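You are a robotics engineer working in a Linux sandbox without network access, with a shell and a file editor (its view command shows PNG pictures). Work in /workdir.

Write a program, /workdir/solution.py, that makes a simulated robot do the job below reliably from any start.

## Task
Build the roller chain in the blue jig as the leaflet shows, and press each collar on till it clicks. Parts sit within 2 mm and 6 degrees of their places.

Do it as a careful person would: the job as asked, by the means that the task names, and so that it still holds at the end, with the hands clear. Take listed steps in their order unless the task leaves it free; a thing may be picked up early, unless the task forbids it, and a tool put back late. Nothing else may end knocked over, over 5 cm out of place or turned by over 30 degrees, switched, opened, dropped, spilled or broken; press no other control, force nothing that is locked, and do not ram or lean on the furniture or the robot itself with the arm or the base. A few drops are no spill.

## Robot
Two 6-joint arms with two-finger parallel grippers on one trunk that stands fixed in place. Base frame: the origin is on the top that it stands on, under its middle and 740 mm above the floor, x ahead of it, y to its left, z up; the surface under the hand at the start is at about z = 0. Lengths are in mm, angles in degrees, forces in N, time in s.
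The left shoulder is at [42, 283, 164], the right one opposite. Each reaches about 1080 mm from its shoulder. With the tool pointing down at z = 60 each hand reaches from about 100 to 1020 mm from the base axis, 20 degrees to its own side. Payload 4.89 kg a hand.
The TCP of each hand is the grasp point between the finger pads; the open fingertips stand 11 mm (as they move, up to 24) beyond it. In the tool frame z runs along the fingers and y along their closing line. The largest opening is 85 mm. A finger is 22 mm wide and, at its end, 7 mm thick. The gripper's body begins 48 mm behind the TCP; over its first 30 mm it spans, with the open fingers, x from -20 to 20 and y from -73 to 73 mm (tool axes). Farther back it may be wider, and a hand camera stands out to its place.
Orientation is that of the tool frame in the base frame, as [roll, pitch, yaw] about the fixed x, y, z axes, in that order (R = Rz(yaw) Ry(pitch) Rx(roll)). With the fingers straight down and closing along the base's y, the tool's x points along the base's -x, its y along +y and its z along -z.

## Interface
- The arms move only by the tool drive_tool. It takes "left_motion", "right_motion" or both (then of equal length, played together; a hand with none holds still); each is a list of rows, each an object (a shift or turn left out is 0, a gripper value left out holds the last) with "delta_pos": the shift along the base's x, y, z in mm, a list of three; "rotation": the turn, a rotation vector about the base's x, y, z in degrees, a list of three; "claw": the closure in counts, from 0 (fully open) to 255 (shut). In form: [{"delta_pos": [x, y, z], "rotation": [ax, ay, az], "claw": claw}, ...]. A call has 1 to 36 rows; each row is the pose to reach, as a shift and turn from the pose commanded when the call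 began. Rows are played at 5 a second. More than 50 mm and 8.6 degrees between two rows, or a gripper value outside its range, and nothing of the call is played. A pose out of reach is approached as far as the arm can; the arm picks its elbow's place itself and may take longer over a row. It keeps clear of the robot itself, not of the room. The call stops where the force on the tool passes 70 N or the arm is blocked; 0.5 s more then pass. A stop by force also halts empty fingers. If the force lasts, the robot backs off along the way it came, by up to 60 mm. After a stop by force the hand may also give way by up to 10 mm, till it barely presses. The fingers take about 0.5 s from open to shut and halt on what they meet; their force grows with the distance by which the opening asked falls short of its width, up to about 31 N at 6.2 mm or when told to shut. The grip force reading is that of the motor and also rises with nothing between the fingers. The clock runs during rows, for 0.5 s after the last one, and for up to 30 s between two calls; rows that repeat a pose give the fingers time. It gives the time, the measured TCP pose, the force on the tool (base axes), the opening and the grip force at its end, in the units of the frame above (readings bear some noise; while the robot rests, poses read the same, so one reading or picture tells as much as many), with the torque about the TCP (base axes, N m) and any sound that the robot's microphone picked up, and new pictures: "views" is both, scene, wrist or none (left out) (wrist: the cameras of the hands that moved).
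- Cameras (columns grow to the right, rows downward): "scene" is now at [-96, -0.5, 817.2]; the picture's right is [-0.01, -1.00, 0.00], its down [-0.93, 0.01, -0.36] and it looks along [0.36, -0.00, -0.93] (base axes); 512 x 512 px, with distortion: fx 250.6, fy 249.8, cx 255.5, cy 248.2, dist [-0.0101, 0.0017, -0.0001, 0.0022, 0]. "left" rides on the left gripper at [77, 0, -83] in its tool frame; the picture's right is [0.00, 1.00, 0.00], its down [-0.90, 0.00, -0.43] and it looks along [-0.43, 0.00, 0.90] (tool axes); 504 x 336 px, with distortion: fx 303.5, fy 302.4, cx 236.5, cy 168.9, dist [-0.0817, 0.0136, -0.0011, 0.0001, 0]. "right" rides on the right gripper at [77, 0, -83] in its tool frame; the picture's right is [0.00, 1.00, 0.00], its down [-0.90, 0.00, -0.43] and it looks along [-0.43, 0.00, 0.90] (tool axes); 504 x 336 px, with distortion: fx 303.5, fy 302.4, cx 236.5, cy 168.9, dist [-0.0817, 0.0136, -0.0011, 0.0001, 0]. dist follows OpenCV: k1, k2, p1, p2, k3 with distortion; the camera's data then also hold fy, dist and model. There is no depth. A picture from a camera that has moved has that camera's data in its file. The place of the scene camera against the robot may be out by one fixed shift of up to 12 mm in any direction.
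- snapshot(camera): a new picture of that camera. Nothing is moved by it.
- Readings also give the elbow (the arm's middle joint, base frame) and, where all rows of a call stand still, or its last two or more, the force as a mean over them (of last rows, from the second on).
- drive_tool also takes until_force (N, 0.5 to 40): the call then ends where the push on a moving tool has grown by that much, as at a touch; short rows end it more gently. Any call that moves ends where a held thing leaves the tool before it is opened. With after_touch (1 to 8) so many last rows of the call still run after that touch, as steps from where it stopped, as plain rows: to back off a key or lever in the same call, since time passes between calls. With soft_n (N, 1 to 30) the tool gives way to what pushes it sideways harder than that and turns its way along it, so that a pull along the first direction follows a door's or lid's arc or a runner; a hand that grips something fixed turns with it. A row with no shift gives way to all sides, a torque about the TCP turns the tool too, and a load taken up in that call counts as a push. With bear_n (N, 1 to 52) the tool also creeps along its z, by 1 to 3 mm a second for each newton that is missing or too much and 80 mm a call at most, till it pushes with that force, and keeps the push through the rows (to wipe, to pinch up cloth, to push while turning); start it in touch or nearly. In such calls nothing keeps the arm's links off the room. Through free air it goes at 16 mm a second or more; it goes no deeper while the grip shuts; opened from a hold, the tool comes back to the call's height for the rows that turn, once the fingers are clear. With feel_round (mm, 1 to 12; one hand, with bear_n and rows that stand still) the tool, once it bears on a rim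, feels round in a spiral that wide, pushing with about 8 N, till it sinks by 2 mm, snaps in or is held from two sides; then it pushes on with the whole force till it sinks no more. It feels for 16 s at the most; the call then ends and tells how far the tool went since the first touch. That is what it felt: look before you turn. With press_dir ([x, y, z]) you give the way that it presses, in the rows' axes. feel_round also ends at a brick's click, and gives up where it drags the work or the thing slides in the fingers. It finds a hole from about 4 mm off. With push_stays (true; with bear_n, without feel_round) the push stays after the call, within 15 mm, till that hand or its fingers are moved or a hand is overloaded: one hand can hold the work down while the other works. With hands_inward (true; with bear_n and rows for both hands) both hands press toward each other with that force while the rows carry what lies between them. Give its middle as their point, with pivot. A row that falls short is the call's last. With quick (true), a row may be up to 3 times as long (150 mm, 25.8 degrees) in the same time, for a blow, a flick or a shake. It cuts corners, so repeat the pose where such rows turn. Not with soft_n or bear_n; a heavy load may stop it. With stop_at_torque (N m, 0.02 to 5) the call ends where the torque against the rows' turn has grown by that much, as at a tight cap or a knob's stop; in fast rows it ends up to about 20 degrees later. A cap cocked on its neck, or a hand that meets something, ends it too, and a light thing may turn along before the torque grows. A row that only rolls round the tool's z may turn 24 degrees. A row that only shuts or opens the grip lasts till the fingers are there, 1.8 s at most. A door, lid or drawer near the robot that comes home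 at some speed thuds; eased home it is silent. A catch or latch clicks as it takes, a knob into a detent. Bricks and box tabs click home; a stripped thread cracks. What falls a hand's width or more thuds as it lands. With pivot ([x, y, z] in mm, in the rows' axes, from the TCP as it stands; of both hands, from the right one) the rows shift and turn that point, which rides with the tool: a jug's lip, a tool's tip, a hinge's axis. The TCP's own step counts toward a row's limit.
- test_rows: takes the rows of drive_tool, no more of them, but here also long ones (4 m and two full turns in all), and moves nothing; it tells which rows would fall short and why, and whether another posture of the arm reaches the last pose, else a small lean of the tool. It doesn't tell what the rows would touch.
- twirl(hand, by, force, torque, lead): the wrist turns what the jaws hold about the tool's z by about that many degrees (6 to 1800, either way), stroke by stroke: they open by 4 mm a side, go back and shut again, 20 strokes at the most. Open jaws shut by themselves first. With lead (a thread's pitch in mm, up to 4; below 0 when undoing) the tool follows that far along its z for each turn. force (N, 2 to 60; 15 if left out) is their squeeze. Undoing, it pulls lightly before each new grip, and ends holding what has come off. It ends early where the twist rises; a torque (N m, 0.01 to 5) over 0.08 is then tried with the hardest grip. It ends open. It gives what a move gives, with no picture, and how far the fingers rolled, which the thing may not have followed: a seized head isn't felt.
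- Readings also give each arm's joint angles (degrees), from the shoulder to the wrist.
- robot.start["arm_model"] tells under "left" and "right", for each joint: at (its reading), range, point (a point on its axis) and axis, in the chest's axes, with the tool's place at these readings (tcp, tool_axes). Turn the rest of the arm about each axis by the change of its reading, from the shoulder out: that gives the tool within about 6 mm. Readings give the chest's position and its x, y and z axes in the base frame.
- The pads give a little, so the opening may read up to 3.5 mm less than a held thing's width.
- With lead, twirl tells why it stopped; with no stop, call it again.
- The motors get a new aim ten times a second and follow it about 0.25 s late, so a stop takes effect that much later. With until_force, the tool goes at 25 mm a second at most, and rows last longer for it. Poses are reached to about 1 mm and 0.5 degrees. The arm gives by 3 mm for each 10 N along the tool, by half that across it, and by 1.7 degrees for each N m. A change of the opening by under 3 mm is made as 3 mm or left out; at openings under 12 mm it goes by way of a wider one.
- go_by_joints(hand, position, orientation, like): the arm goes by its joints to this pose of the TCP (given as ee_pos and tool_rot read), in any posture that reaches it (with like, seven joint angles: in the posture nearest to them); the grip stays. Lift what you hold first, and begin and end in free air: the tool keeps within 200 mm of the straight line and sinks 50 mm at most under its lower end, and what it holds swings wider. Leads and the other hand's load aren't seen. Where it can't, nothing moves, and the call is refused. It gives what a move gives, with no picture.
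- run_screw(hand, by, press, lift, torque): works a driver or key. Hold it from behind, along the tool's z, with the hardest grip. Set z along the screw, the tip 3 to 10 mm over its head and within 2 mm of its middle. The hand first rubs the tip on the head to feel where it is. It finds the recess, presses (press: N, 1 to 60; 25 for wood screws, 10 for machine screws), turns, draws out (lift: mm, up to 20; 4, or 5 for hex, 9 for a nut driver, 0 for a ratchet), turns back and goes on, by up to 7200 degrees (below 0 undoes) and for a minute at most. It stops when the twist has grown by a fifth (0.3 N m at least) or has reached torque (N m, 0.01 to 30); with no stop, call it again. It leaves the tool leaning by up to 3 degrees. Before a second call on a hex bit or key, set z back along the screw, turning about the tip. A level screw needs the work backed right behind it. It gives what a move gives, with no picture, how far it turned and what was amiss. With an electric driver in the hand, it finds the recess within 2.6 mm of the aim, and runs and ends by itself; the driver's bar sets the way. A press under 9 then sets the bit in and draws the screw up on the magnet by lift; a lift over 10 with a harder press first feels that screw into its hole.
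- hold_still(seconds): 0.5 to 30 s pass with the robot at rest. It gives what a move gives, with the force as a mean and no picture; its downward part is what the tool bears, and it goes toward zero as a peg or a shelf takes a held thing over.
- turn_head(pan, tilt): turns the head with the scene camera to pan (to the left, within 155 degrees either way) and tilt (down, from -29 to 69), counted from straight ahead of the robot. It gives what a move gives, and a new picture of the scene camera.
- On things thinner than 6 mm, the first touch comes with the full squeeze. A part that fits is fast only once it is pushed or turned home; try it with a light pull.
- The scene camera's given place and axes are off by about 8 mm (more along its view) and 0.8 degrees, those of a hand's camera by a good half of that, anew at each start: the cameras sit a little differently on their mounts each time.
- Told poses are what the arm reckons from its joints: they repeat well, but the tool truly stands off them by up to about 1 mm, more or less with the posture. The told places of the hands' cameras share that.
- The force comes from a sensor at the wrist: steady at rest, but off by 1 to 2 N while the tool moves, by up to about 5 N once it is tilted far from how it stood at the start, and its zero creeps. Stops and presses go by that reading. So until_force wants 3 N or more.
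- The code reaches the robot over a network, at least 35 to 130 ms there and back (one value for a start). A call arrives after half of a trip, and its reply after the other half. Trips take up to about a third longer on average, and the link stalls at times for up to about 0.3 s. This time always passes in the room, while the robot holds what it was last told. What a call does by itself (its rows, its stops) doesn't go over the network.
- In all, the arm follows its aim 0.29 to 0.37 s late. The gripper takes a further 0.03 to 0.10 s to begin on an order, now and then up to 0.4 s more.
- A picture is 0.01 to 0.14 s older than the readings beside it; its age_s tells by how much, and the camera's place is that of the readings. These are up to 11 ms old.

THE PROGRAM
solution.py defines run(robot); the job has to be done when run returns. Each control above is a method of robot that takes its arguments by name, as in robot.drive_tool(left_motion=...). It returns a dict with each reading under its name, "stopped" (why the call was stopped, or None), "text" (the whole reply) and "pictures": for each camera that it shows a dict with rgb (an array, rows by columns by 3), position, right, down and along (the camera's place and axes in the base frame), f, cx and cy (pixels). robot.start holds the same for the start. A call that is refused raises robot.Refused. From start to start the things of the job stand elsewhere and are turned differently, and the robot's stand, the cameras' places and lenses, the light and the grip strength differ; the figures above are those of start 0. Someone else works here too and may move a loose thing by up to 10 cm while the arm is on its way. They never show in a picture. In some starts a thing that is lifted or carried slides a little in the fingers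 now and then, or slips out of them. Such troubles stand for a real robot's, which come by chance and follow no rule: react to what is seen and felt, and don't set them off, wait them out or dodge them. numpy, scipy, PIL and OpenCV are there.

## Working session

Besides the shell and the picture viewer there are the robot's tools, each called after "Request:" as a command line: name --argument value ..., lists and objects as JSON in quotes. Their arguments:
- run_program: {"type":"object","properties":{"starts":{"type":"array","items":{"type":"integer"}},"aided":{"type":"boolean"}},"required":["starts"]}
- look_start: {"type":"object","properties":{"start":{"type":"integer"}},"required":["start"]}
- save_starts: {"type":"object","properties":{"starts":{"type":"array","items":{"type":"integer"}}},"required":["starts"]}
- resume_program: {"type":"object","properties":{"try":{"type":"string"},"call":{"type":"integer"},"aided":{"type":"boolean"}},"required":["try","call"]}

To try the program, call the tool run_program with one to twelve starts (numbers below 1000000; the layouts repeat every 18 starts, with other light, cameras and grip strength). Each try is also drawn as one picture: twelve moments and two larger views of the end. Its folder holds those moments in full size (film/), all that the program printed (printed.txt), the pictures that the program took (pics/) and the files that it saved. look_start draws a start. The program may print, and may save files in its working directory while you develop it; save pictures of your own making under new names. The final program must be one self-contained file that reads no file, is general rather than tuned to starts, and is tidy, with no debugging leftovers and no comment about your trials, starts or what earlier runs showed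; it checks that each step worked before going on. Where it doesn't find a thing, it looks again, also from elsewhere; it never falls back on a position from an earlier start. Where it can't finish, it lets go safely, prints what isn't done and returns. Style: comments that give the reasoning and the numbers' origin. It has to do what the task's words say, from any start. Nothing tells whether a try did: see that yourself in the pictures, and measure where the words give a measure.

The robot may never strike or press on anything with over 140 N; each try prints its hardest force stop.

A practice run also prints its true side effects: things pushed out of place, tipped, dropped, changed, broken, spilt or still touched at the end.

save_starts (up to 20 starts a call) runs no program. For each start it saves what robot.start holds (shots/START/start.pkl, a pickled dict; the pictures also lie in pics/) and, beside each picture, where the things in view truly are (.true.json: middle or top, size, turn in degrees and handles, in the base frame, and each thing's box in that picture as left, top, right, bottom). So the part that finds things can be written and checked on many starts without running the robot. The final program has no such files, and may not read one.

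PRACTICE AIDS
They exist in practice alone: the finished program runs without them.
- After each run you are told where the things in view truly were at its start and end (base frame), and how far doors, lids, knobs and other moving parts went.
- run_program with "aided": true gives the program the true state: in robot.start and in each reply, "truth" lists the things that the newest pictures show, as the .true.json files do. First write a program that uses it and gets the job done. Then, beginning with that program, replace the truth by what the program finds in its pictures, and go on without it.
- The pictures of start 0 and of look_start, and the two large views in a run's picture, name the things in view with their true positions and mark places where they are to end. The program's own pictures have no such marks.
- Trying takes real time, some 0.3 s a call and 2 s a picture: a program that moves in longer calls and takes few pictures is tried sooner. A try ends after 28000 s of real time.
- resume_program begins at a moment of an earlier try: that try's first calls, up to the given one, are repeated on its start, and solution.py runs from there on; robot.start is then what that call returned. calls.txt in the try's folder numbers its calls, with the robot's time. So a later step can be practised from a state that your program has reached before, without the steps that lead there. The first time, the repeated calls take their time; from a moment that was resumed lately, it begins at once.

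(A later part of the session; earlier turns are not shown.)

```bash
cd /workdir && cat src/e_arm.py src/f_bench.py
```

```text
# ---------------------------------------------------------------------------------------------
# The arms. A pose is [x, y, z, yaw, pitch] of the TCP. At yaw 0 the fingers close along y, with
# the camera on the robot's side; a positive pitch turns the camera up about the closing line.
# ---------------------------------------------------------------------------------------------

SIDE = {"right": 1, "left": -1}
OTHER = {"right": "left", "left": "right"}

# From robot.start["arm_model"].
BASE_X, BASE_Y, SHOULDER_Z = 60.0, 420.0, 164.0
UPPER_ARM, FOREARM, OFFSET, NECK, HAND = 425.0, 392.2, 134.0, 100.0, 242.0


def make_pose(place, yaw, pitch=0.0):
    return np.array([*place, yaw, pitch], float)


def at_height(pose, z):
    return make_pose((pose[0], pose[1], z), *pose[3:])


def tool_axes(pose):
    ahead, pitch = heading(pose[3]), math.radians(pose[4])
    return np.array([math.sin(pitch) * UP - math.cos(pitch) * ahead, heading(pose[3] + 90),
                     -math.cos(pitch) * UP - math.sin(pitch) * ahead]).T


def pose_of(place, axes):
    return make_pose(place, bearing(axes[:, 1]) - 90, math.degrees(math.atan2(axes[2, 0], -axes[2, 2])))


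def arm_base(hand):
    return np.array([BASE_X, -BASE_Y * SIDE[hand], 0.0])


def arm_heading(hand, wrist):
    """Where the arm's plane points: it passes the wrist by OFFSET on the outer side."""
    reach = wrist - arm_base(hand)
    return bearing(reach) - SIDE[hand] * math.degrees(math.asin(OFFSET / max(OFFSET, gap(reach, (0, 0)))))


def unwound(hand, pose):
    """The pose with its yaw counted so that turning to it never takes the wrist through its stop."""
    ahead = arm_heading(hand, pose[:3] - HAND * tool_axes(pose)[:, 2])
    return make_pose(pose[:3], ahead + wrap(pose[3] - ahead), pose[4])


def parked(hand, swing):
    """High over the bench. Swung inward, the arm turns its wide shoulder away from the parts."""
    side = SIDE[hand]
    return make_pose(arm_base(hand) + turn(UP, side * swing) @ (380, side * OFFSET, 640), side * swing)


def row_of_balls(a, b, radius, count):
    return np.c_[np.linspace(a, b, count), np.full(count, radius)]


# Balls as x, y, z and radius, sized from the pictures and from the poses that test_rows refuses.
HEAD_MOUNT = np.concatenate([row_of_balls((0, 0, 10), (0, 0, 65), 34, 3),
                             row_of_balls((-20, 0, 105), (-240, 0, 620), 35, 14), [(-96, 0, 830, 65)]])
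# A block overhangs the mount's foot, and the robot doesn't keep clear of it by itself: its two corners.
BLOCK = np.array([(-50.0, -27.0, 80.0), (73.0, 27.0, 105.0)])
MOUNT_SOLIDS = [arc(0, 30, 60, 16)[:, 0], np.array(list(product(*BLOCK.T)))]
# The gripper: linkage, body, fingers, the camera on its bracket, and a housing opposite to it.
GRIPPER = np.array([(0, 45, -68, 22), (0, -45, -68, 22), (0, 0, -100, 38), (0, 25, -28, 20), (0, -25, -28, 20),
                    (0, 0, 5, 18), (0, 0, 5, 18), (40, 0, -108, 24), (68, 0, -97, 20),
                    *((-44, y, z, 21) for y in (8, -8) for z in (-95, -122))], float)
# Those are for openings up to 33 mm. Fully open, linkage and fingers have moved by so much (see finger_boxes).
SPREAD = np.zeros_like(GRIPPER)
SPREAD[:7, 1:3] = (7, 0), (-7, 0), (0, 0), (30, -10), (-30, -10), (39, -11), (-39, -11)


def arm_balls(hand, pose, opening=0.0):
    """Balls that fill the arm, as (base to upper arm, elbow to wrist, hand); None if out of reach."""
    axes, base = tool_axes(pose), arm_base(hand)
    wrist = pose[:3] - HAND * axes[:, 2]
    direction = arm_heading(hand, wrist)
    ahead, left = heading(direction), heading(direction + 90)
    inward, shoulder = SIDE[hand] * left, base + SHOULDER_Z * UP
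    neck = np.cross(axes[:, 2], left)
    # Keep off the wrist's singular posture and 7 degrees off its last joint's stops.
    if np.linalg.norm(neck) < 0.6 or abs(math.degrees(math.atan2(neck @ axes[:, 1], -neck @ axes[:, 0]))) > 168:
        return None
    knuckle = wrist - NECK * neck / np.linalg.norm(neck) - OFFSET * inward
    out, up = (knuckle - shoulder) @ ahead, knuckle[2] - SHOULDER_Z
    span = math.hypot(out, up)
    # The elbow folds to a span of 118 mm and stretches to 817 mm.
    if gap(wrist, base) < OFFSET + 30 or not 128 < span < 806:
        return None
    rise = math.atan2(up, out) + math.acos((UPPER_ARM ** 2 + span ** 2 - FOREARM ** 2) / (2 * UPPER_ARM * span))
    if rise > math.radians(170):
        return None
    elbow = shoulder + UPPER_ARM * (math.cos(rise) * ahead + math.sin(rise) * UP)
    beside = OFFSET * inward
    upper = [[(*(base + 10 * UP), 76)], row_of_balls(base + 70 * UP, shoulder, 83, 3),
             row_of_balls(shoulder + beside / 2, shoulder + beside, 63, 2),
             row_of_balls(shoulder + beside, elbow + beside, 54, 9)]
    lower = [row_of_balls(elbow + beside, elbow, 61, 3), row_of_balls(elbow, knuckle, 44, 10),
             row_of_balls(knuckle, knuckle + beside, 45, 4)]
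    gripper = GRIPPER + SPREAD * ramp(opening, 33, 85)
    grip = [row_of_balls(knuckle + beside, wrist, 45, 3), row_of_balls(wrist, pose[:3] - 140 * axes[:, 2], 39, 3),
            np.c_[pose[:3] + gripper[:, :3] @ axes.T, gripper[:, 3]]]
    return tuple(np.concatenate(balls) for balls in (upper, lower, grip))


def ball_gap(a, b):
    return float((np.linalg.norm(a[:, None, :3] - b[:, :3], axis=2) - a[:, 3:] - b[:, 3]).min())


@cache
def finger_points(opening):
    """Points on the faces of both fingers, at most 6 mm apart, in the tool frame."""
    points = []
    for half, y0, y1, z0, z1 in finger_boxes(opening)[:3]:
        lines = [np.linspace(a, b, int((b - a) / 6) + 2) for a, b in ((-half, half), (y0, y1), (z0, z1))]
        box = np.stack(np.meshgrid(*lines, indexing="ij"), -1)
        face = np.ones(box.shape[:3], bool)
        face[1:-1, 1:-1, 1:-1] = False
        points += [box[face], box[face] * (1, -1, 1)]
    return np.concatenate(points)


# ---------------------------------------------------------------------------------------------
# The bench: what stands on it, and how much room that leaves
# ---------------------------------------------------------------------------------------------

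class Leaflet:
    """An A3 sheet that stands like a tent, given by the middle of its front edge and its yaw."""
    HALF, LENGTH, DEPTH, LEAN = 210.0, 297.0, 200.0, 63.0
    SLOPE = turn((0, 1, 0), -LEAN)[:, 0]

    def __init__(self, values):
        self.first = self.values = np.array(values, float)

    @classmethod
    def outline(cls, values, inset=0.0):
        """Its front edge and the lower part of its sides, which have the mat behind them."""
        a, b = (cls.SLOPE * inset + (0, side * (cls.HALF - inset), 0) for side in (1, -1))
        edges = [segment(a, b, 20), segment(a, a + 170 * cls.SLOPE, 10), segment(b, b + 170 * cls.SLOPE, 10)]
        return placed(np.concatenate(edges), *frame_at(values))

    @classmethod
    def find_all(cls, scene, nearest):
        """Tries all places beyond x = nearest for a frame that is white within and not without."""
        white = cv2.GaussianBlur(scene.colour("grey"), (0, 0), 1.5)
        places = grid_points(np.arange(nearest, 640, 10.0), np.arange(-560, 760, 12.0), 0.0).reshape(-1, 3)
        yaws = np.arange(-24, 25, 4.0)
        scores = np.array([sum(sign * scene.sample(white, scene.pixels(
            places[:, None] + cls.outline((0, 0, yaw), 14 * sign)[:, 0])).mean(1) for sign in (1, -1)) for yaw in yaws])
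        leaflets = []
        while scores.max() > 0.4:
            yaw, k = np.unravel_index(scores.argmax(), scores.shape)
            guess = (*places[k, :2], yaws[yaw])
            leaflets.append(cls(fit([scene], cls.outline, guess, (10, 10, 3), (4, 3, 2), [100 * white])))
            scores[:, abs(places[:, 1] - places[k, 1]) < 1.8 * cls.HALF] = 0
        return leaflets

    def refine(self, pictures):
        """The scene camera may be 20 mm out; the calibrated hand cameras know better."""
        images = [picture.patches("mat") for picture in pictures]
        self.values = fit(pictures, self.outline, self.first, (10, 10, 2), (22, 14, 8, 4, 3), images)

    def distance(self, points):
        local = (points - (*self.values[:2], 0)) @ turn(UP, self.values[2])
        deep, across, z = local[..., 0], local[..., 1], local[..., 2]
        front = z * self.SLOPE[0] - deep * self.SLOPE[2]
        outside = np.maximum(np.maximum(front, z - self.LENGTH * self.SLOPE[2]), deep - self.DEPTH)
        return np.hypot(np.maximum(outside, 0), np.maximum(abs(across) - self.HALF, 0))


class Slab:
    """The rest or the board. Parts may lie on them or against them, and they aren't fixed."""

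    def __init__(self, colour, solids, foot):
        """foot is how far down its sides its colour goes."""
        self.colour, self.solids, self.foot, self.values = colour, solids, foot, None
        self.half, self.top = solids[0][2, :2], solids[0][2, 2]

    def outline(self, eye, values, inset=0.0):
        rim = placed(rectangle(self.half, self.top, inset), *frame_at(values))
        rim[(np.cross(rim[:, 1], UP) * (eye - rim[:, 0])).sum(1) > 0, 0, 2] = self.foot
        return rim

    def match(self, picture, patch, values):
        """For each point of its outline: 1 with its colour within and not without, 0 if unseen, else -1."""
        inside, outside = (self.outline(picture.eye, values, inset)[:, 0] for inset in (3, -3))
        contrast = picture.at(patch, inside) - picture.at(patch, outside)
        return np.where(contrast > 30, 1, -1) * picture.shows(inside) * picture.shows(outside)

    def follow(self, picture):
        """Fits it where it was last seen, and where the picture shows a whole patch like it."""
        def outline(values):
            return self.outline(picture.eye, values)

        patch, known = picture.patches(self.colour), self.values
        best = 20 if known is None else max(20, self.match(picture, patch, known).sum())
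        for guess in (known, find_slab(picture, self.colour, self.half, self.top)):
            if guess is not None:
                values = fit([picture], outline, guess, (4, 4, 2), (10, 6, 3, 2), [patch])
                # A piece of a leaflet looks just like a piece of the board, so a far place has to match better.
                match = self.match(picture, patch, values).sum() - 60 * (known is not None and gap(values, known) > 80)
                if match > best:
                    best, self.values = match, values

    def floors(self, part):
        """The heights at which it may hold that part."""
        near = self.values is None or (abs(part.into(*frame_at(self.values)).middle[:2]) < self.half + 15).all()
        return {solid[0, 2] for solid in self.solids if near}


class Bench:
    CELL = 2.0
    SURE = 0.75  # parts score 0.8 or more, their look-alikes 0.7 at the most

    def __init__(self, scene, jig):
        self.jig, self.overviews, self.plate_falls = jig, [], []
        self.loose, self.built, self.refuted = [], [], []  # the last weren't there on a close look
        self.leaflets = Leaflet.find_all(scene, jig[0][0] + 90)
        self.slabs = [Slab("wood", REST_SOLIDS, 0.0), Slab("white", BOARD_SOLIDS, BOARD_TOP)]
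        for slab in self.slabs:
            slab.follow(scene)
        # The mat ends at a wall on the right and at the back. Where the elbows' blue caps glint they have
        # the mat's hue, but are 200 or more bright in the balanced picture, and the mat 135 at the most.
        wide = grid_points(np.arange(0, 1000, 8.0), np.arange(-1100, 400, 8.0), 0.0)
        dull = scene.colour("mat") * (scene.smooth[..., 1] < 160)
        mat = (scene.sample(dull, scene.pixels(wide)) > 0.5) & scene.shows(wide)
        mat = wide[ndimage.binary_opening(mat, np.ones((5, 5)))]
        self.right_wall, self.back_wall = mat[:, 1].min(), mat[:, 0].max()
        self.points = grid_points(np.arange(-60, 660, self.CELL),
                                  np.arange(self.right_wall, jig[0][1] + 520, self.CELL), 0.0)
        self.bare, self.red = np.zeros((2, *self.points.shape[:2]), bool)

    def on_grid(self, plan, image):
        scale, corner = self.CELL / plan.step, (self.points[0, 0] - plan.points[0, 0]) / plan.step
        return cv2.warpAffine(image, np.array([[scale, 0, corner[1]], [0, scale, corner[0]]]), self.bare.shape[::-1],
                              flags=cv2.INTER_LINEAR | cv2.WARP_INVERSE_MAP) > 0.5

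    def note(self, picture, close_to=None):
        """Takes in what a hand camera shows, and gives the cells that it saw and those that were bare.

        A cell is bare if mat shows behind its foot or behind the point 12 mm over it. From afar a
        cell may be hidden by anything, so only a close look can take the bareness away again.
        """
        plan = Plan(picture)
        mat, red = plan.colour("mat"), plan.colour("red")
        seen = self.on_grid(plan, np.minimum(plan.shown, plan.lifted(plan.shown, BOARD_TOP)))
        if close_to is None:
            self.overviews = self.overviews[-11:] + [picture]
            for leaflet in self.leaflets:
                leaflet.refine(self.overviews)
        else:
            self.bare &= ~(seen & (np.linalg.norm(self.points[..., :2] - close_to[:2], axis=2) < 50))
        bare = self.on_grid(plan, np.maximum(mat, plan.lifted(mat, BOARD_TOP)))
        self.bare |= bare
        self.red |= self.on_grid(plan, np.minimum(red, plan.lifted(red, FENCE_TOP - 6)))
        for slab in self.slabs:
            slab.follow(picture)
        self.note_parts(plan, close_to)
        return seen, bare

    def note_parts(self, plan, close_to):
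        picture = plan.picture
        found, left = [], NEEDED - Counter(part.kind for part in self.built)
        for part in sorted(find_parts(plan, on_edge=bool(self.plate_falls)), key=lambda part: -part.score):
            sight = np.linspace(picture.eye, part.middle, 120)
            printed = any(leaflet.distance(sight).min() < 4 for leaflet in self.leaflets)
            twice = any(in_line(picture, part, other) for other in found + self.built)
            # The chain's bright rims look like bars.
            twice |= part.lying and any(other.meets(sight, 2) for other in self.built)
            on_jig = abs(part.into(*self.jig).middle)
            post = part.kind == "pin" and gap(on_jig, (POST_X, 0)) < 14
            # A plate on its edge looks like the jig's label or a dish's rim, so it counts only where one has fallen.
            rim = part.kind == "plate" and part.lying and (
                gap(on_jig, (0, JIG_HALF[1])) < 16 or all(gap(part.middle, place) > 180 for place in self.plate_falls))
            if part.score >= self.SURE and left[part.kind] and not (printed or twice or post or rim):
                found.append(part)
        for old in self.loose:
            spots = old.middle + (old.body - old.middle) * 0.7
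            gone = picture.shows(spots).all() and picture.at(picture.colour("mat"), spots).mean() > 0.85
            gone |= close_to is not None and gap(old.middle, close_to) < 25
            if not gone and not any(in_line(picture, new, old) for new in found):
                found.append(old)
        self.loose = found

    def doubts(self, part):
        return [other for other in self.refuted if other.kind == part.kind and gap(other.middle, part.middle) < 30]

    def trusted(self):
        """The loose parts, without what has twice turned out to be something else."""
        return [part for part in self.loose if len(self.doubts(part)) < 2]

    def in_the_way(self, part):
        """Whether the fingers, which reach 31 mm to either side of the chain, could meet the part."""
        x, y, _ = abs(part.into(*self.jig).body).T
        return bool(((x < JIG_HALF[0]) & (y < 33)).any())

    def floors(self, part):
        """The heights at which a part that was seen there may rest."""
        x, y, _ = abs(part.into(*self.jig).middle)
        outside = max(x - JIG_HALF[0], y - JIG_HALF[1])
        beside = {0.0}.union(*(slab.floors(part) for slab in self.slabs))
        on_jig = {JIG_TOP, *(round(other.top[2], 1) for other in self.built if other.kind not in ROUND)}
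        # While its height is unknown, its place may be 10 mm out.
        return on_jig if outside < -10 else on_jig | beside if outside < 10 else beside | {FENCE_TOP}

    def fixtures(self):
        """The jig, and the slabs that have been found, each as its solids and its frame."""
        return [(JIG_SOLIDS, self.jig),
                *((slab.solids, frame_at(slab.values)) for slab in self.slabs if slab.values is not None)]

    def room(self, hand, pose, opening, others):
        """How many mm the arm keeps from walls, leaflets, the head's mount, itself and other balls."""
        balls = arm_balls(hand, pose, opening)
        if balls is None:
            return -math.inf
        upper, lower, grip = balls
        moving = np.concatenate([upper[4:], lower, grip])
        x, y, radius = moving[:, 0], moving[:, 1], moving[:, 3]
        # The robot keeps 15 mm from itself, and more from its arms' bases; the walls are known to 10 mm.
        itself = min(ball_gap(moving, others) - 15, ball_gap(grip, others[:4]) - 25,
                     ball_gap(grip, upper) - 40, ball_gap(grip[6:], lower[:12]) - 15)
        walls = min((y - radius).min() - self.right_wall, self.back_wall - (x + radius).max()) - 10
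        low_things = (moving[:, 2] - radius)[:-len(GRIPPER)].min() - FENCE_TOP
        # The fingers' balls are 7 mm wider than the fingers.
        block = (np.linalg.norm(moving[:, :3] - moving[:, :3].clip(*BLOCK), axis=1) - radius).min() + 7
        leaflets = [(leaflet.distance(moving[:, :3]) - radius).min() for leaflet in self.leaflets]
        return min(itself, walls, low_things, block, *leaflets)


def depth_in(mask):
    """How far each cell lies inside a mask."""
    return cv2.distanceTransform(mask.astype(np.uint8), cv2.DIST_L2, 5)


class Relief:
    """The heights of the low things round a place, in cells of 1 mm, for the fingers to keep off."""
    HALF = 180
    UNKNOWN_TOP = 30.0  # over the samples, and under the fingers' linkage

    def __init__(self, bench, centre, target=None, by_feel=True):
        self.corner = centre[:2] - self.HALF
        covered, red = (cv2.warpAffine(
            mask.astype(np.uint8), np.c_[np.eye(2), (self.corner - bench.points[0, 0, :2])[::-1]] / bench.CELL,
            (2 * self.HALF,) * 2, flags=cv2.INTER_NEAREST | cv2.WARP_INVERSE_MAP, borderMode=cv2.BORDER_REPLICATE) > 0
            for mask in (~bench.bare, bench.red))
        known = self.heights(place + solid @ axes.T for solids, (place, axes) in bench.fixtures() for solid in solids)
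        covered &= depth_in(known == 0) > 4
        # Things narrower than 40 mm are parts, which are drawn below from what is known of them.
        wide = covered & (depth_in(depth_in(covered) <= 20) <= 28)
        fence = covered & (depth_in(~red) <= 2)
        # A leaning part's height is known to 2 mm only, so the fingers feel for what is under it.
        give = 2.0 * bool(target and by_feel and 1 < target.lean < 50)
        # What the target stands on is no higher than its lowest point.
        propped = target and (target.floor > 6 or give)
        standing = max(0.0, target.floor - 3 * (target.lean > 1)) if propped else self.UNKNOWN_TOP
        if target and not propped:
            wide &= depth_in(~self.footprint(target.body)) > 7
        parts = self.heights(MOUNT_SOLIDS + [part.body for part in bench.loose + bench.built if part is not target])
        self.height = np.max([wide * standing, fence * FENCE_TOP, known - give, parts], axis=0)
        self.levels = np.unique(self.height)[1:]
        self.distance = np.array([depth_in(self.height < level) - (depth_in(self.height >= level) - 1).clip(0)
                                  for level in self.levels] + [np.full(self.height.shape, 999, np.float32)])

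    def heights(self, solids):
        return np.max([self.footprint(points) * round(points[:, 2].max(), 1) for points in solids], axis=0)

    def footprint(self, points):
        hull = cv2.convexHull(np.round(points[:, 1::-1] - self.corner[::-1]).astype(np.int32))
        return cv2.fillConvexPoly(np.zeros((2 * self.HALF,) * 2, np.uint8), hull, 1) > 0

    def cells(self, points):
        return tuple(np.clip(np.round(points[:, :2] - self.corner).astype(int), 0, 2 * self.HALF - 1).T)

    def hidden(self, part, eye):
        """The share of a part, and of a margin round it, that can't be seen from there."""
        points = part.top + (part.body - part.middle)[::6] * (1.4, 1.4, 0)
        rays = np.linspace(points, points + 0.6 * (eye - points), 30).reshape(-1, 3)
        return float((self.height[self.cells(rays)] > rays[:, 2]).reshape(30, -1).any(0).mean())

    def clearance(self, points, z):
        """How far points are, sideways, from everything that reaches up to z; below 0 inside it."""
        return self.distance[(np.searchsorted(self.levels, z), *self.cells(points))]

    def room(self, pose, opening):
        """How many mm the gripper keeps, sideways, from everything that reaches up to it."""
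        fingers, body = finger_points(opening), GRIPPER[GRIPPER[:, 2] < -50]
        points = pose[:3] + np.concatenate([fingers, body[:, :3]]) @ tool_axes(pose).T
        radius = np.r_[np.zeros(len(fingers)), body[:, 3]]
        lowest = points[:, 2] - radius
        if lowest[len(fingers):].min() < 12:
            return -math.inf
        return float((self.clearance(points, lowest) - radius).min())
```

```bash
cd /workdir && cat src/g_motion.py src/h_grasp.py
```

```text
# ---------------------------------------------------------------------------------------------
# Moving
# ---------------------------------------------------------------------------------------------

class Trouble(Exception):
    """A step went wrong in a way that looking again and trying again may mend."""


class Slipped(Trouble):
    pass


class NoWay(Trouble):
    pass


class GiveUp(Exception):
    pass


COMFORT = 25.0  # room that is as good as any more
IDLE_SWING = 65.0
CLEAR_Z = 68.0  # pins in the jig reach up to 54.5 mm
HOVER_Z = 90.0  # of the TCP, so that the fingertips pass over them


def claw_for(opening):
    """From the openings that the gripper reads at these counts."""
    return round(float(np.interp(opening, (0, 8.5, 18.2, 25.3, 35, 52, 85), (255, 229, 200, 180, 150, 100, 0))))


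def between(a, b, step):
    """Poses from just after a to b, within a row's limits of 50 mm and 8.6 degrees."""
    count = math.ceil(max(np.linalg.norm(b[:3] - a[:3]) / step, np.linalg.norm(b[3:] - a[3:]) / 7.8, 0.5))
    return list(np.linspace(a, b, count + 1)[1:])


class Arms:
    """One arm works at a time, while the other is parked."""

    def __init__(self, robot):
        self.robot, self.reply, self.bench, self.hand = robot, robot.start, None, "right"
        self.cameras = {hand: Camera() for hand in SIDE}
        self.aims = {hand: self.tool(hand) for hand in SIDE}
        self.holding, self.clicked = None, False
        self.idle = {hand: np.concatenate([*arm_balls(hand, parked(hand, IDLE_SWING)), HEAD_MOUNT]) for hand in SIDE}

    def tool(self, hand=None):
        """The measured place and axes of a hand."""
        hand = hand or self.hand
        return (np.array(self.reply[f"{hand}_ee_pos"], float),
                Rotation.from_euler("xyz", self.reply[f"{hand}_tool_rot"], degrees=True).as_matrix())

    @property
    def pose(self):
        return unwound(self.hand, pose_of(*self.aims[self.hand]))

    @property
    def width(self):
        return self.reply[f"{self.hand}_width"]

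    @property
    def picture(self):
        return Picture(self.reply["pictures"][self.hand], self.cameras[self.hand], self.tool(), self.width)

    def room(self, hand, pose, opening=0.0):
        return self.bench.room(hand, pose, opening, self.idle[OTHER[hand]])

    def play(self, poses, opening=None, look=False, touch=None):
        """Drives through poses; with touch, until the push has grown by that, and tells if it did."""
        hand = self.hand
        # The arm follows a third of a second late: repeat the last pose, for a sharp picture.
        poses = poses + [poses[-1]] * 2
        while poses:
            # Twenty rows turn by less than 180 degrees, so their rotation vectors don't wrap.
            count = 36 if touch else 20
            now, poses = poses[:count], poses[count:]
            place, axes = self.aims[hand]
            rows = [{"delta_pos": (pose[:3] - place).tolist(),
                     "rotation": Rotation.from_matrix(tool_axes(pose) @ axes.T).as_rotvec(degrees=True).tolist(),
                     **({} if opening is None else {"claw": claw_for(opening)})} for pose in now]
            options = {"until_force": touch} if touch else {}
            try:
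                self.reply = self.robot.drive_tool(**{f"{hand}_motion": rows}, **options,
                                                   views="wrist" if look and not poses else "none")
            except self.robot.Refused as refusal:
                self.aims[hand] = self.tool()
                raise Trouble(f"a move was refused ({refusal})") from refusal
            self.clicked |= any(word in line for line in self.reply["text"].splitlines() if line.startswith("heard")
                                for word in ("snap", "click"))
            stopped, short = self.reply["stopped"], "out of reach" in self.reply["text"]
            # Rows count from the commanded pose, which is known exactly unless the call was cut short.
            # The arm comes to rest within 0.5 mm of it, so a greater miss is an error in that reckoning.
            astray = not poses and np.linalg.norm(self.tool()[0] - now[-1][:3]) > 1.0
            pushed = np.linalg.norm(self.reply[f"{hand}_wrist_force"]) > 3
            unknown = stopped or short or (astray and not pushed)
            self.aims[hand] = self.tool() if unknown else (now[-1][:3], tool_axes(now[-1]))
            if self.holding and self.width < self.holding - 3:
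                self.holding = None
                raise Slipped("the part slipped out of the fingers")
            if stopped and touch and "as much as was asked" in stopped:
                return True
            if stopped or short:
                raise Trouble(stopped or "a pose was out of reach")
        return False

    def go(self, *stops, step=45.0, **options):
        """Straight lines through the stops, with a pause at each so that no corner is cut."""
        poses, last = [], self.pose
        for stop in stops:
            poses += between(last, stop, step) + [stop]
            last = stop
        return self.play(poses[:-1], **options)

    def route(self, goal, lowest, opening):
        """Stops on the shortest roomy way to goal that runs no lower than lowest."""
        hand, start, goal = self.hand, self.pose, unwound(self.hand, goal)
        up, over = (at_height(pose, max(pose[2], lowest)) for pose in (start, goal))
        wish = min(COMFORT, self.room(hand, up, opening), self.room(hand, over, opening)) - 2

        @cache
        def penalty(a, b):
            room = min(self.room(hand, pose, opening) for pose in between(stops[a], stops[b], 25))
            return 40 * max(0.0, wish - room) if room >= min(wish, 4) else math.inf

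        stops = [up, over]
        if penalty(0, 1) > 0:
            places = product((-90, 0, 70, 140), range(-300, 301, 100), (min(up[2], over[2]), 300))
            detours = (unwound(hand, make_pose(self.bench.jig[0] + place, *end[3:]))
                       for place, end in product(places, (up, over)))
            stops += [pose for pose in detours if self.room(hand, pose, opening) > wish]
        # A degree takes as long as 5 mm, a stop as 60 mm. Only the legs of the best way so far are checked.
        spots = np.array(stops) * (1, 1, 1, 5, 5)
        lengths = np.linalg.norm(spots[:, None] - spots, axis=2) + 60
        costs = lengths.copy()
        for _ in range(1500):
            before, chain = dijkstra(costs, indices=0, return_predecessors=True)[1], [1]
            if before[1] < 0:
                break
            while chain[0] != 0:
                chain.insert(0, before[chain[0]])
            leg = next((leg for leg in pairwise(chain) if costs[leg] < lengths[leg] + penalty(*leg)), None)
            if leg is None:
                way = [start, *(stops[k] for k in chain), goal]
                return [b for a, b in pairwise(way) if not np.allclose(a, b, atol=0.5)] or [goal]
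            costs[leg] += penalty(*leg)
        raise NoWay("there is no free way")

    def travel(self, goal, lowest=HOVER_Z, opening=None, look=False):
        stops = self.route(goal, lowest, self.width if opening is None else opening)
        self.go(*stops, step=35.0 if self.holding else 45.0, opening=opening, look=look)

    def rise(self, z=HOVER_Z, **options):
        self.go(at_height(self.pose, max(self.pose[2], z)), **options)

    def swing(self, hand, to):
        """Turns a parked arm about its base."""
        self.hand = hand
        swings = np.linspace(SIDE[hand] * self.pose[3], to, 13)
        self.play([parked(hand, swing) for swing in swings[1:]])

    def wake(self):
        """Parks both hands, which start over the leaflets: straight up first."""
        for self.hand in SIDE:
            self.go(at_height(self.pose, max(self.pose[2], 420)), unwound(self.hand, parked(self.hand, 0)), opening=85)

    def use(self, hand):
        """Both arms can't be swung inward at once, so they change over by way of straight ahead."""
        if hand != self.hand:
            self.travel(parked(self.hand, 0))
            self.swing(hand, 0)
            self.swing(OTHER[hand], IDLE_SWING)
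            self.hand = hand

    def grip(self, width, narrowest):
        """Shuts the fingers on something that should be so wide; the pads give by up to 3.5 mm."""
        # Wide fingers that miss would swing on down into the floor. They give their full force 6.2 mm short.
        self.play([self.pose] * 2, opening=narrowest - 10 if narrowest > 30 else 0)
        if not narrowest - 3.5 < self.width < width + 2.5:
            raise Trouble(f"the fingers closed to {self.width:.0f} mm, not {width:.0f}")
        self.holding = self.width

    def release(self, opening):
        self.holding = None
        self.play([self.pose] * 2, opening=opening)


# ---------------------------------------------------------------------------------------------
# Ways to take a part and to put it down
# ---------------------------------------------------------------------------------------------

WIDTH = {"pin": 2 * SHANK_RADIUS, "plate": 18.5, "link": 18.5, "collar": 2 * COLLAR_RADIUS}
# Fingertips over the part's floor: a pin is held above its centre of weight. They would ride up over a plate
# that they overlap by under 3 mm, so for a plate they are aimed to just bear on its floor.
TIPS = {"pin": 24.0, "plate": -0.5, "link": 7.0, "collar": 1.8}
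SLACK = {"pin": 4.0, "plate": 0.8, "link": 4.0, "collar": 2.3}  # how much higher they may be and still hold
PITCH_RANGE = (-42.0, 55.0)  # beyond it the camera or the housing opposite comes too near the mat


@dataclass
class Grasp:
    pose: np.ndarray
    width: float
    opening: float
    cost: float
    exact: bool  # good enough to build with; else the part is first set aside on the mat
    rights: bool = True  # else a lying pin can only be moved to where it can be stood up
    hand: str = ""


def grasp_pose(point, yaw, pitch, shift, tips, width, slack=math.inf):
    """Fingers round a point, moved by shift along their width, their lowest corner at height tips.

    Leaning pads reach far down only near that corner: at the point, their edge is at most slack above it.
    """
    axes, low = tool_axes(make_pose(point, yaw, pitch)), math.copysign(11, pitch)
    corner = point - (shift + low) * axes[:, 0]
    corner += axes[:, 2] * (tips - corner[2]) / axes[2, 2]
    rise = gap(corner, point) * abs(math.tan(math.radians(pitch)))
    if rise > slack:
        corner[:2] += (point - corner)[:2] * (1 - slack / rise)
    return make_pose(corner + low * axes[:, 0] - tip_reach(width) * axes[:, 2], yaw, pitch)


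def grasps_of(part):
    if part.lying:
        return [*righting_grasps(part), *(moving_grasps(part) if part.kind == "pin" else ())]
    # Only on the mat or the rest is a part's height known well enough to build with at once.
    exact = part.lean < 1 and (abs(part.floor) < 1 or (part.kind == "plate" and abs(part.floor - REST_TOP) < 1))
    return round_grasps(part, exact) if part.kind in ROUND else long_grasps(part, exact)


def round_grasps(part, exact):
    """From any side; in a tight place with the part off the pads' middle, or with the tool leaning."""
    width, lifts = WIDTH[part.kind], (0, 7) if part.kind == "pin" else (0,)
    upright = product((0,), (0, 5, -5), lifts, (10, 6))
    leaning = [(pitch, 6 * np.sign(pitch), 0, 8) for pitch in (8, -8, 15, -15, 30, -30, 42)]
    for (pitch, shift, lift, spare), yaw in product([*upright, *leaning], range(0, 360, 15)):
        pose = grasp_pose(part.middle, yaw, pitch, shift, part.floor + TIPS[part.kind] + lift, width, SLACK[part.kind])
        # A pin's fingers open wider than its head, so that they clear it in a pocket's rim too.
        yield Grasp(pose, width, max(width, 2 * HEAD_RADIUS) + spare, abs(pitch) + abs(shift) + lift + 10 - spare,
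                    exact and pitch == 0)


def long_grasps(part, exact):
    """By the waist if there is room, else with the tool leaning away, by one eye or by both ends."""
    def grasp(along, yaw, pitch, width, opening, cost, exact=False):
        point = part.middle + along * part.axes[:, 0]
        # On a part that leans on something, pitch counts from where the tips lie flush with its underside.
        slope, drop = (part.axes[:, 2] @ heading(way) for way in (yaw, yaw + 90))
        # A round edge meets the pad at one point, so there the pad's lowest corner has to be.
        flush = pitch == 0 or width == WIDTH[kind]
        under = point[2] - HEIGHT[kind] / 2 - abs(drop) * width / 2 - 11 * abs(slope) * flush
        # Wide fingers still come down as they shut, and have to be on the floor before they meet a plate's ends.
        tips = max(part.floor, under) + TIPS[kind] - (kind == "plate" and width == LENGTH)
        pose = grasp_pose(point, yaw, pitch + math.degrees(math.asin(slope)), 0, tips, width,
                          math.inf if flush else SLACK[kind])
        return Grasp(pose, width, opening, cost, exact)

    kind, ahead, level = part.kind, bearing(part.axes[:, 0]), part.lean < 1
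    for yaw, pitch in product((ahead, ahead + 180), (0, 5, -5, 15, -15, 25, -25, 38, -38)):
        # The pads meet the hollow waist with their two edges, and the higher one would ride up over a plate.
        if kind == "link" or pitch == 0:
            yield grasp(0, yaw, pitch, WIDTH[kind], 31, 3 * abs(pitch), exact and abs(pitch) < 10)
        if abs(part.axes[2, 0]) < 0.2:
            yield grasp(0, yaw + 90, pitch, LENGTH, 85, 20 + abs(pitch))
        # Taken askew, a part turns square to the pads as they shut.
        for side, askew in product((1, -1), (0, 20, -20, 35, -35) if level else (0,)):
            yield grasp(side * PITCH / 2, yaw + askew, pitch, 2 * EYE_RADIUS, 33 + abs(askew) / 2,
                        30 + abs(pitch) + 2 * abs(askew))


def righting_grasps(part):
    """Across a part on its side, with the tool leaning so that it can swing the part upright."""
    kind, ahead = part.kind, bearing(part.axes[:, 2])
    width = WIDTH[kind] if kind in ROUND else LENGTH
    point = part.origin + 28 * part.axes[:, 2] if kind == "pin" else part.middle
    pitches, asides = (-35, 50, -25, -10, 25, 0), (0, 4, -4, 8, -8)
    for yaw, pitch, aside, spare in product((ahead, ahead + 180), pitches, asides, (11, 7)):
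        # The pads' lowest corners reach under the point, which so lies equally far from both their edges.
        inset = (point[2] - part.floor) / (abs(math.sin(math.radians(pitch))) + math.cos(math.radians(pitch)))
        pose = grasp_pose(point, yaw, pitch, aside - np.sign(pitch) * max(0.0, 11 - inset), part.floor + 0.8, width)
        needed = upright_pitch(squared(part.into(pose[:3], tool_axes(pose))))
        # Let go within 40 degrees of upright, any part but a pin falls the right way.
        short = abs(needed - np.clip(needed, *PITCH_RANGE))
        if short < (12 if kind == "pin" else 40):
            yield Grasp(pose, width, min(85, width + spare), short + aside ** 2 / 2 + 11 - spare, False)


def moving_grasps(pin):
    """Where a lying pin can't be swung upright, it is moved first: by its shank, its head or both its ends."""
    # Leaning pads would ride up over the tapered tip.
    holds = (*product((28, 17), (0, 20, -20)), (37, 0), (44, 0))
    shank = [(along, 0, pitch, 0, WIDTH["pin"]) for along, pitch in holds]
    ends = [(HEIGHT["pin"] / 2, 90, 0, shift, HEIGHT["pin"]) for shift in (0, 7, -7)]
    head = (-5, 0, 0, 0, 2 * HEAD_RADIUS)
    for (along, turned, pitch, shift, width), flip, spare in product((*shank, *ends, head), (0, 180), (11, 6)):
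        pose = grasp_pose(pin.origin + along * pin.axes[:, 2], bearing(pin.axes[:, 2]) + turned + flip, pitch, shift,
                          pin.floor + 0.8, width, slack=2.0)
        cost = 100 + abs(along - 25) + abs(shift) + abs(pitch) + 11 - spare
        yield Grasp(pose, width, width + spare, cost, exact=False, rights=False)


def pushes_of(part, ahead):
    """Poses of the shut fingertips just behind a part, from which they can push it ahead, each with a cost."""
    body = part.body
    rear = (body @ ahead).min()
    end = body[body @ ahead < rear + 3].mean(0)
    # The tips go down to the part's rear end, or where that is raised, to the very rear of it.
    heights = {round(body[body @ ahead < rear + deep, 2].min() + 0.8) for deep in (8, 1)}
    # Upright tips, which are 15 mm thick together, can also push with one of their edges.
    stances = [*product((0, 20, -20, 35, -35), (0,)), *product((0,), (5, -5, 9, -9))]
    for tips, turned, (pitch, aside) in product(heights, range(0, 360, 45), stances):
        spot = np.r_[end[:2], tips] + aside * np.cross(UP, ahead)
        pose = grasp_pose(spot, bearing(ahead) + turned, pitch, -11 * np.sign(pitch), tips, 0)
        fingers = pose[:3] + finger_points(0) @ tool_axes(pose).T
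        front = (fingers @ ahead)[fingers[:, 2] < body[:, 2].max() + 2].max()
        # The sloping end of a leaning finger would ride up over the part.
        if pitch * tool_axes(pose)[:, 0] @ ahead < 0.1:
            yield pose + np.r_[(rear - front - 3) * ahead, 0, 0], abs(pitch) / 2 + aside ** 2 / 3


def squared(held):
    """A part in the tool frame, as the flat pads centre it and turn it square to themselves."""
    closing = np.array([0.0, 1.0, 0.0])
    if held.kind in ROUND and abs(held.axes[1, 2]) < 0.7:
        across = closing - held.axes[:, 2] * held.axes[1, 2]
    else:
        nearest = np.argmax(abs(held.axes[1]))
        across = held.axes[:, nearest] * np.sign(held.axes[1, nearest])
    held = held.moved(-closing * held.middle[1], np.degrees(np.cross(across / np.linalg.norm(across), closing)))
    # All but a pin are the same either way up.
    flip = held.kind != "pin" and abs(wrap(upright_pitch(held) - np.mean(PITCH_RANGE))) > 90
    return held.moved(np.zeros(3), 180 * flip * closing)


def upright_pitch(held):
    """The tool's pitch at which the held part stands upright."""
    return math.degrees(math.atan2(held.axes[0, 2], -held.axes[2, 2]))


def hanging(held, pitch):
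    """The held part about the TCP, with the tool at yaw 0 and that pitch."""
    return held.out_of(np.zeros(3), tool_axes(make_pose((0, 0, 0), 0, pitch)))


def seating_poses(held, seat):
    """The poses that put the held part on its seat, either way round."""
    pitch = upright_pitch(held)
    level = hanging(held, pitch)
    first = bearing(seat.axes[:, 0]) - (0 if held.kind in ROUND else bearing(level.axes[:, 0]))
    return [make_pose(seat.origin - turn(UP, yaw) @ level.origin, yaw, pitch)
            for yaw in first + np.arange(0, 360, 30 if held.kind in ROUND else 180)]
```

```bash
cd /workdir && sed -n 1,300p src/i_job.py
```

```text
# ---------------------------------------------------------------------------------------------
# The job
# ---------------------------------------------------------------------------------------------

PIN_TOP = POCKET_FLOOR + HEIGHT["pin"]
TRIES = 30  # steps for one seat, which include clearing the jig and standing parts up
LOOKS = 110  # searching views for one seat: enough to go over the whole mat twice
DETOUR = 80  # what it costs to set a part aside first; it rises each time, lest that go on for ever


def cramp(room):
    """What it costs to have only so much room."""
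    return max(0.0, COMFORT - room) ** 2 / 5 if room > 2 else math.inf


def like(pose, others, distance, angle):
    """How many of the other poses are within that distance and that yaw of this one."""
    return sum(np.linalg.norm(pose[:3] - other[:3]) < distance and abs(wrap(pose[3] - other[3])) < angle
               for other in others)


def tried_on(part, attempts):
    """The poses of those attempts that left the part where it is."""
    return [pose for place, pose in attempts if gap(place, part.middle) < 12]


class Job:
    def __init__(self, robot):
        self.robot, self.arms = robot, Arms(robot)
        self.bench = self.cells = self.mat = self.unsearched = None
        self.held = self.grasp = None  # the part in the tool frame, and how it was taken
        self.jigs = {}  # the jig as each arm reckons it
        self.used_views, self.failed_views = [], []  # poses not to repeat
        self.failed_grasps, self.nudges = [], []  # the same, each with where the part was
        self.filled, self.clicks = [], {}  # seats, and for each collar that was pressed whether it clicked
        self.looks_left, self.detour = LOOKS, DETOUR
        self.shaken = False  # something has fallen near the jig

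    # ----- Getting to know the bench -----

    def prepare(self):
        arms = self.arms
        arms.wake()
        scene, jig = self.find_jig()
        self.bench = arms.bench = Bench(scene, jig)
        # The left arm goes first: it has no wall beside it, and the wall's place isn't yet sure.
        arms.swing("right", IDLE_SWING)
        arms.hand = "left"
        pictures = self.calibrate(jig)
        align(scene, jig, self.jigs["left"])
        self.bench = arms.bench = Bench(scene, self.jigs["left"])
        self.cells = self.bench.points[::8, ::8]
        x, y = self.cells[..., 0], self.cells[..., 1]
        # Parts may lie anywhere on the mat before the leaflets, even just inside the fence.
        self.mat = (x > 10) & (x < 580) & (y < self.bench.jig[0][1] + 430)
        for leaflet in self.bench.leaflets:
            self.mat &= leaflet.distance(self.cells) > 0
        self.unsearched = 1.0 * self.mat
        for picture in pictures:
            self.note(picture)
        arms.use("right")
        for picture in self.calibrate(self.jigs["left"]):
            self.note(picture)

    def find_jig(self):
        pan, tilt = self.robot.start["head pan, tilt"]
        for looks in ((), (pan - 20, tilt - 8), (pan + 20, tilt - 8), (0, 50)):
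            reply = self.robot.turn_head(pan=looks[0], tilt=looks[1]) if looks else self.robot.snapshot(camera="scene")
            scene = Picture(reply["pictures"]["scene"], Camera())
            balance([scene])
            place = find_slab(scene, "blue", JIG_HALF, JIG_TOP)
            if place:
                return scene, frame_at(place)
        raise GiveUp("the jig wasn't found")

    def calibrate(self, jig):
        """Looks at the jig from three sides, and from places far apart along it, which fixes its yaw."""
        arms, hand = self.arms, self.arms.hand
        side, pictures = SIDE[hand], []
        views = ((20, 0, 200, 0), (0, -130 * side, 110, 0), (0, 130 * side, 110, 0), (0, 40 * side, 110, 90 * side),
                 (0, 0, 110, -90 * side))
        for lift in (0, 30):
            for x, y, z, yaw in views:
                nearby = (make_pose(jig[0] + (x + dx, y + dy * side, z + lift), yaw + turned)
                          for dx, dy, turned in sorted(product((0, 25, 50), range(0, 201, 25), (0, 20, -20)),
                                                       key=lambda shift: np.abs(shift).sum()))
                view = next((pose for pose in nearby if arms.room(hand, pose) > 20), None)
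                if view is not None:
                    arms.travel(view, lowest=110, look=True)
                    pictures.append(arms.picture)
            if len(pictures) >= 3:
                self.jigs[hand], agreement = calibrate(pictures, jig)
                if agreement > 0.7:
                    return pictures
        raise GiveUp(f"the {hand} hand's camera couldn't be calibrated on the jig")

    def view_quality(self, pose):
        """How well each cell shows from a pose: best a little ahead of the point under the camera."""
        best = pose[:3] - 10 * heading(pose[3])
        return np.exp(-((self.cells[..., :2] - best[:2]) ** 2).sum(2) / (0.85 * pose[2]) ** 2)

    def note(self, picture, close_to=None):
        seen, bare = self.bench.note(picture, close_to)
        empty = cv2.erode(bare.astype(np.uint8), disc(6))[::8, ::8] > 0
        quality = self.view_quality(pose_of(*picture.tool))
        self.unsearched *= np.where(empty, 0, 1 - quality * np.where(seen[::8, ::8], 0.9, 0.3))

    def suspect(self, place):
        """A part has gone from here, and is most likely near."""
        near = np.exp(-((self.cells[..., :2] - place[:2]) ** 2).sum(2) / 130 ** 2)
        self.unsearched = np.maximum(self.unsearched, self.mat * 3 * near)

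    def search(self):
        """Looks where most is still unseen, until all parts are known or nothing is left to see."""
        arms, bench = self.arms, self.bench
        while self.looks_left and NEEDED - Counter(part.kind for part in bench.trusted() + bench.built):
            views = []
            for x, y, yaw in product((120, 190, 260, 330, 400, 460), self.cells[0, ::4, 1], range(0, 360, 45)):
                pose = make_pose((x, y, 220), yaw)
                ahead = (self.cells - pose[:3]) @ heading(yaw)
                gain = (self.unsearched * self.view_quality(pose) * (ahead > -85)).sum()
                gain *= 0.3 ** like(pose, self.used_views, 40, 30)
                if gain > 2:
                    # In mm of travel, a look takes as long as 1500 and a change of hands as 3000.
                    way = gap(pose, arms.pose) + 2 * abs(unwound(arms.hand, pose)[3] - arms.pose[3])
                    views += [(gain / (1500 + way), arms.hand, pose), (gain / (1500 + 3000), OTHER[arms.hand], pose)]
            views.sort(key=lambda view: -view[0])
            hand, pose = next(((hand, pose) for _, hand, pose in views if arms.room(hand, pose) > 20), (None, None))
            if hand is None:
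                return
            self.used_views.append(pose)
            self.looks_left -= 1
            with suppress(NoWay):
                arms.use(hand)
                arms.travel(pose, opening=85, look=True)
                self.note(arms.picture)

    # ----- Taking a part -----

    def seating(self, hand, held, seat, yaw):
        """The cost and the pose of the best way to seat the held part, coming from that yaw."""
        return min(((cramp(self.arms.room(hand, pose)) + abs(unwound(hand, pose)[3] - yaw) / 60, pose)
                    for pose in seating_poses(held, seat.out_of(*self.jigs[hand]))), key=lambda way: way[0])

    def best_grasp(self, part, seat, hands=tuple(SIDE), least=1.0):
        """Weighs the room for arm and fingers, a change of hands and a detour over the mat."""
        arms, relief = self.arms, Relief(self.bench, part.middle, part)
        options = []
        for grasp in grasps_of(part):
            room = relief.room(grasp.pose, grasp.opening)
            if room < least:
                continue
            grasp.cost += 2 * max(0.0, 8 - max(room, 0)) ** 1.5
            grasp.cost += 30 * like(grasp.pose, tried_on(part, self.failed_grasps), 15, 25)
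            for hand in hands:
                turning = abs(unwound(hand, grasp.pose)[3] - arms.pose[3]) / 30 if hand == arms.hand else 25
                options.append(replace(grasp, hand=hand, cost=grasp.cost + turning))
        best = None
        for grasp in sorted(options, key=lambda grasp: grasp.cost):
            if best and grasp.cost > best.cost:
                break
            grasp.cost += cramp(min(arms.room(grasp.hand, at_height(grasp.pose, z), grasp.opening)
                                    for z in (grasp.pose[2], 70, 120)))
            if grasp.cost < (best.cost if best else math.inf) and seat:
                held = part.into(grasp.pose[:3], tool_axes(grasp.pose))
                yaw = unwound(grasp.hand, grasp.pose)[3]
                extra = self.seating(grasp.hand, held, seat, yaw)[0] if grasp.exact else math.inf
                grasp.exact, grasp.cost = extra < self.detour, grasp.cost + min(extra, self.detour)
            if grasp.cost < (best.cost if best else math.inf):
                best = grasp
        return best

    def look_at(self, part, grasp, z):
        """A close look, from as nearly over the grasp as room and a clear sight allow.

        Gives the picture, and the part if it is found in it.
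        """
        arms, bench = self.arms, self.bench
        arms.use(grasp.hand)
        relief, best = Relief(bench, part.middle, part), (math.inf, None)
        aside, lower = (0, 20, -20, 45, -45, 70, -70), (0, -40) if z > HOVER_Z + 40 else (0, 30)
        offsets = np.array(list(product(aside, aside, lower, range(-180, 180, 30), {0, grasp.pose[4]})))
        for offset in sorted(offsets, key=lambda offset: abs(offset).sum()):
            pose = make_pose((*part.middle[:2], z), grasp.pose[3]) + offset
            # A leaning camera shows the part small and near the picture's edge.
            cost = abs(offset).sum() / 10 + abs(offset[4]) / 2
            if cost < best[0]:
                cost += cramp(arms.room(grasp.hand, pose, grasp.opening)) + 20 * like(pose, self.failed_views, 50, 50)
            if cost < best[0]:
                view = bench.overviews[-1].foreseen((pose[:3], tool_axes(pose)), grasp.opening)
                cost += 80 * (relief.hidden(part, view.eye) + 1 - view.shows(part.body, border=15).mean())
                best = (cost, pose) if cost < best[0] else best
        if best[1] is None:
            raise Trouble(f"there is no room to look at the {part.kind}")
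        self.failed_views.append(best[1])
        arms.travel(best[1], opening=grasp.opening, look=True)
        picture = arms.picture
        self.note(picture, close_to=part.middle)
        again = [other for other in bench.loose if other.kind == part.kind and gap(other.middle, part.middle) < 25]
        return picture, min(again, key=lambda other: gap(other.middle, part.middle), default=None)

    def examine(self, part, seat, hands):
        """The part as measured from close by, with whichever of those hands is best placed to take it."""
        bench = self.bench

        def plan():
            # What hasn't been seen from close by counts as an obstacle, so the fingers' room is no bar yet.
            grasp = self.best_grasp(part, seat, hands, least=-math.inf)
            if grasp is None:
                bench.refuted.append(part)
                raise Trouble(f"the {part.kind} is out of reach")
            return grasp

        earlier = list(self.failed_views)
        far, found = self.look_at(part, plan(), 190)
        if found:
            part = found
            near, found = self.look_at(part, plan(), HOVER_Z)
            bench.loose = [other for other in bench.loose if other is not found]
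            found = measure([far, near], found or part, bench.floors(part))
        # Of a collar on its side only half the outline shows well.
        if not found or found.score < (0.45 if found.lying else 0.55):
            bench.refuted.append(part)
            self.suspect(part.middle)
            raise Trouble(f"the {part.kind} isn't where it was")
        self.failed_views = earlier
        bench.refuted = [other for other in bench.refuted if other not in bench.doubts(found)]
        bench.loose.append(found)
        return found

    def best_push(self, part, hand):
        """The cost, first pose and shift of the best push: along the part, along what is near it or aslant."""
        arms, relief = self.arms, Relief(self.bench, part.middle, part, by_feel=False)

        def jam(shift):
            """How deep the part would be pushed into things, which would then be shoved along."""
            return max(0.0, -relief.clearance(part.body + shift, part.body[:, 2] + 2).min())

        @cache
        def outcome(shift):
            grasp = jam(shift) < jam(0) + 4 and self.best_grasp(part.moved(shift), None)
            return (min(grasp.cost, 240) if grasp else 300) / 3

        ways = {*(bearing(part.axes[:, 2 if part.kind == "pin" else 0]) + np.arange(0, 360, 30))}
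        for _, (place, axes) in self.bench.fixtures():
            ways.update(bearing(axes[:, 0]) + np.arange(0, 360, 90) if gap(place, part.middle) < 220 else ())
        pushes, earlier = [], tried_on(part, self.nudges)
        for ahead in map(heading, ways):
            steps = np.arange(0, 49, 6)[:, None] * ahead
            jams = np.cumsum(np.clip([jam(step) - jam(0) for step in steps], 0, 4))
            for start, cost in pushes_of(part, ahead):
                if relief.room(start, 0) >= 1:
                    rubs = np.cumsum([max(0.0, 3 - relief.room(start + np.r_[step, 0, 0], 0)) ** 2 for step in steps])
                    costs = cost + 6 * jams + 3 * rubs + 30 * like(start, earlier, 20, 360)
                    pushes += [(costs[k] + 0.6 * k, start, steps[k]) for k in (3, 5, 8)]
        best = (math.inf, None, None)
        self.bench.loose.remove(part)
        for cost, start, shift in sorted(pushes, key=lambda push: push[0]):
            if cost < best[0]:
                cost += cramp(min(arms.room(hand, at_height(start + np.r_[step, 0, 0], z))
                                  for step in (0 * shift, shift) for z in (start[2], HOVER_Z))) / 4
            if cost < best[0] and cost + outcome(tuple(shift)) < best[0]:
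                best = (cost + outcome(tuple(shift)), start, shift)
        self.bench.loose.append(part)
        return best

    def nudge(self, part):
        """Frees a part that can't be gripped: the shut fingertips push it to where it can be."""
        arms = self.arms
        _, start, shift = self.best_push(part, arms.hand)
        if start is None:
            raise Trouble(f"there is no room to take the {part.kind}")
        self.nudges.append((part.middle, start))
        part.origin = part.origin + shift / 2
        start = unwound(arms.hand, start)
        arms.travel(at_height(start, start[2] + HEIGHT[part.kind] + 15), opening=0)
        # The height of a part that leans is unsure, so the floor beside it is felt for.
        arms.go(at_height(start, start[2] - 3 * (1 < part.lean < 50)), step=5, touch=4)
        if arms.tool()[0][2] < start[2] + 3:
            arms.go(arms.pose + np.r_[shift, 0, 0], step=5, touch=8)
            arms.go(arms.pose - np.r_[shift / 10, 0, 0])
        arms.rise()

    def take(self, part, seat):
        """Picks the part up, for that seat if there is one."""
        arms, bench = self.arms, self.bench
        part = self.examine(part, seat, SIDE)
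        if self.best_grasp(part, seat, [arms.hand]) is None:
            # The arms' reckonings differ by up to 2 mm, so the other hand has to measure for itself.
            other = OTHER[arms.hand]
            if self.best_grasp(part, seat, [other]) or (
                    self.best_push(part, other)[0] + 10 < self.best_push(part, arms.hand)[0]):
                part = self.examine(part, seat, [other])
        grasp = self.best_grasp(part, seat, [arms.hand])
        # Where it won't come, pushes take turns with two grasps each.
        if grasp is None or len(tried_on(part, self.failed_grasps)) > 2 + 2 * len(tried_on(part, self.nudges)):
            self.nudge(part)
            raise Trouble(f"the {part.kind} had to be pushed free")
        pose = unwound(arms.hand, grasp.pose)
        self.failed_grasps.append((part.middle, pose))
```

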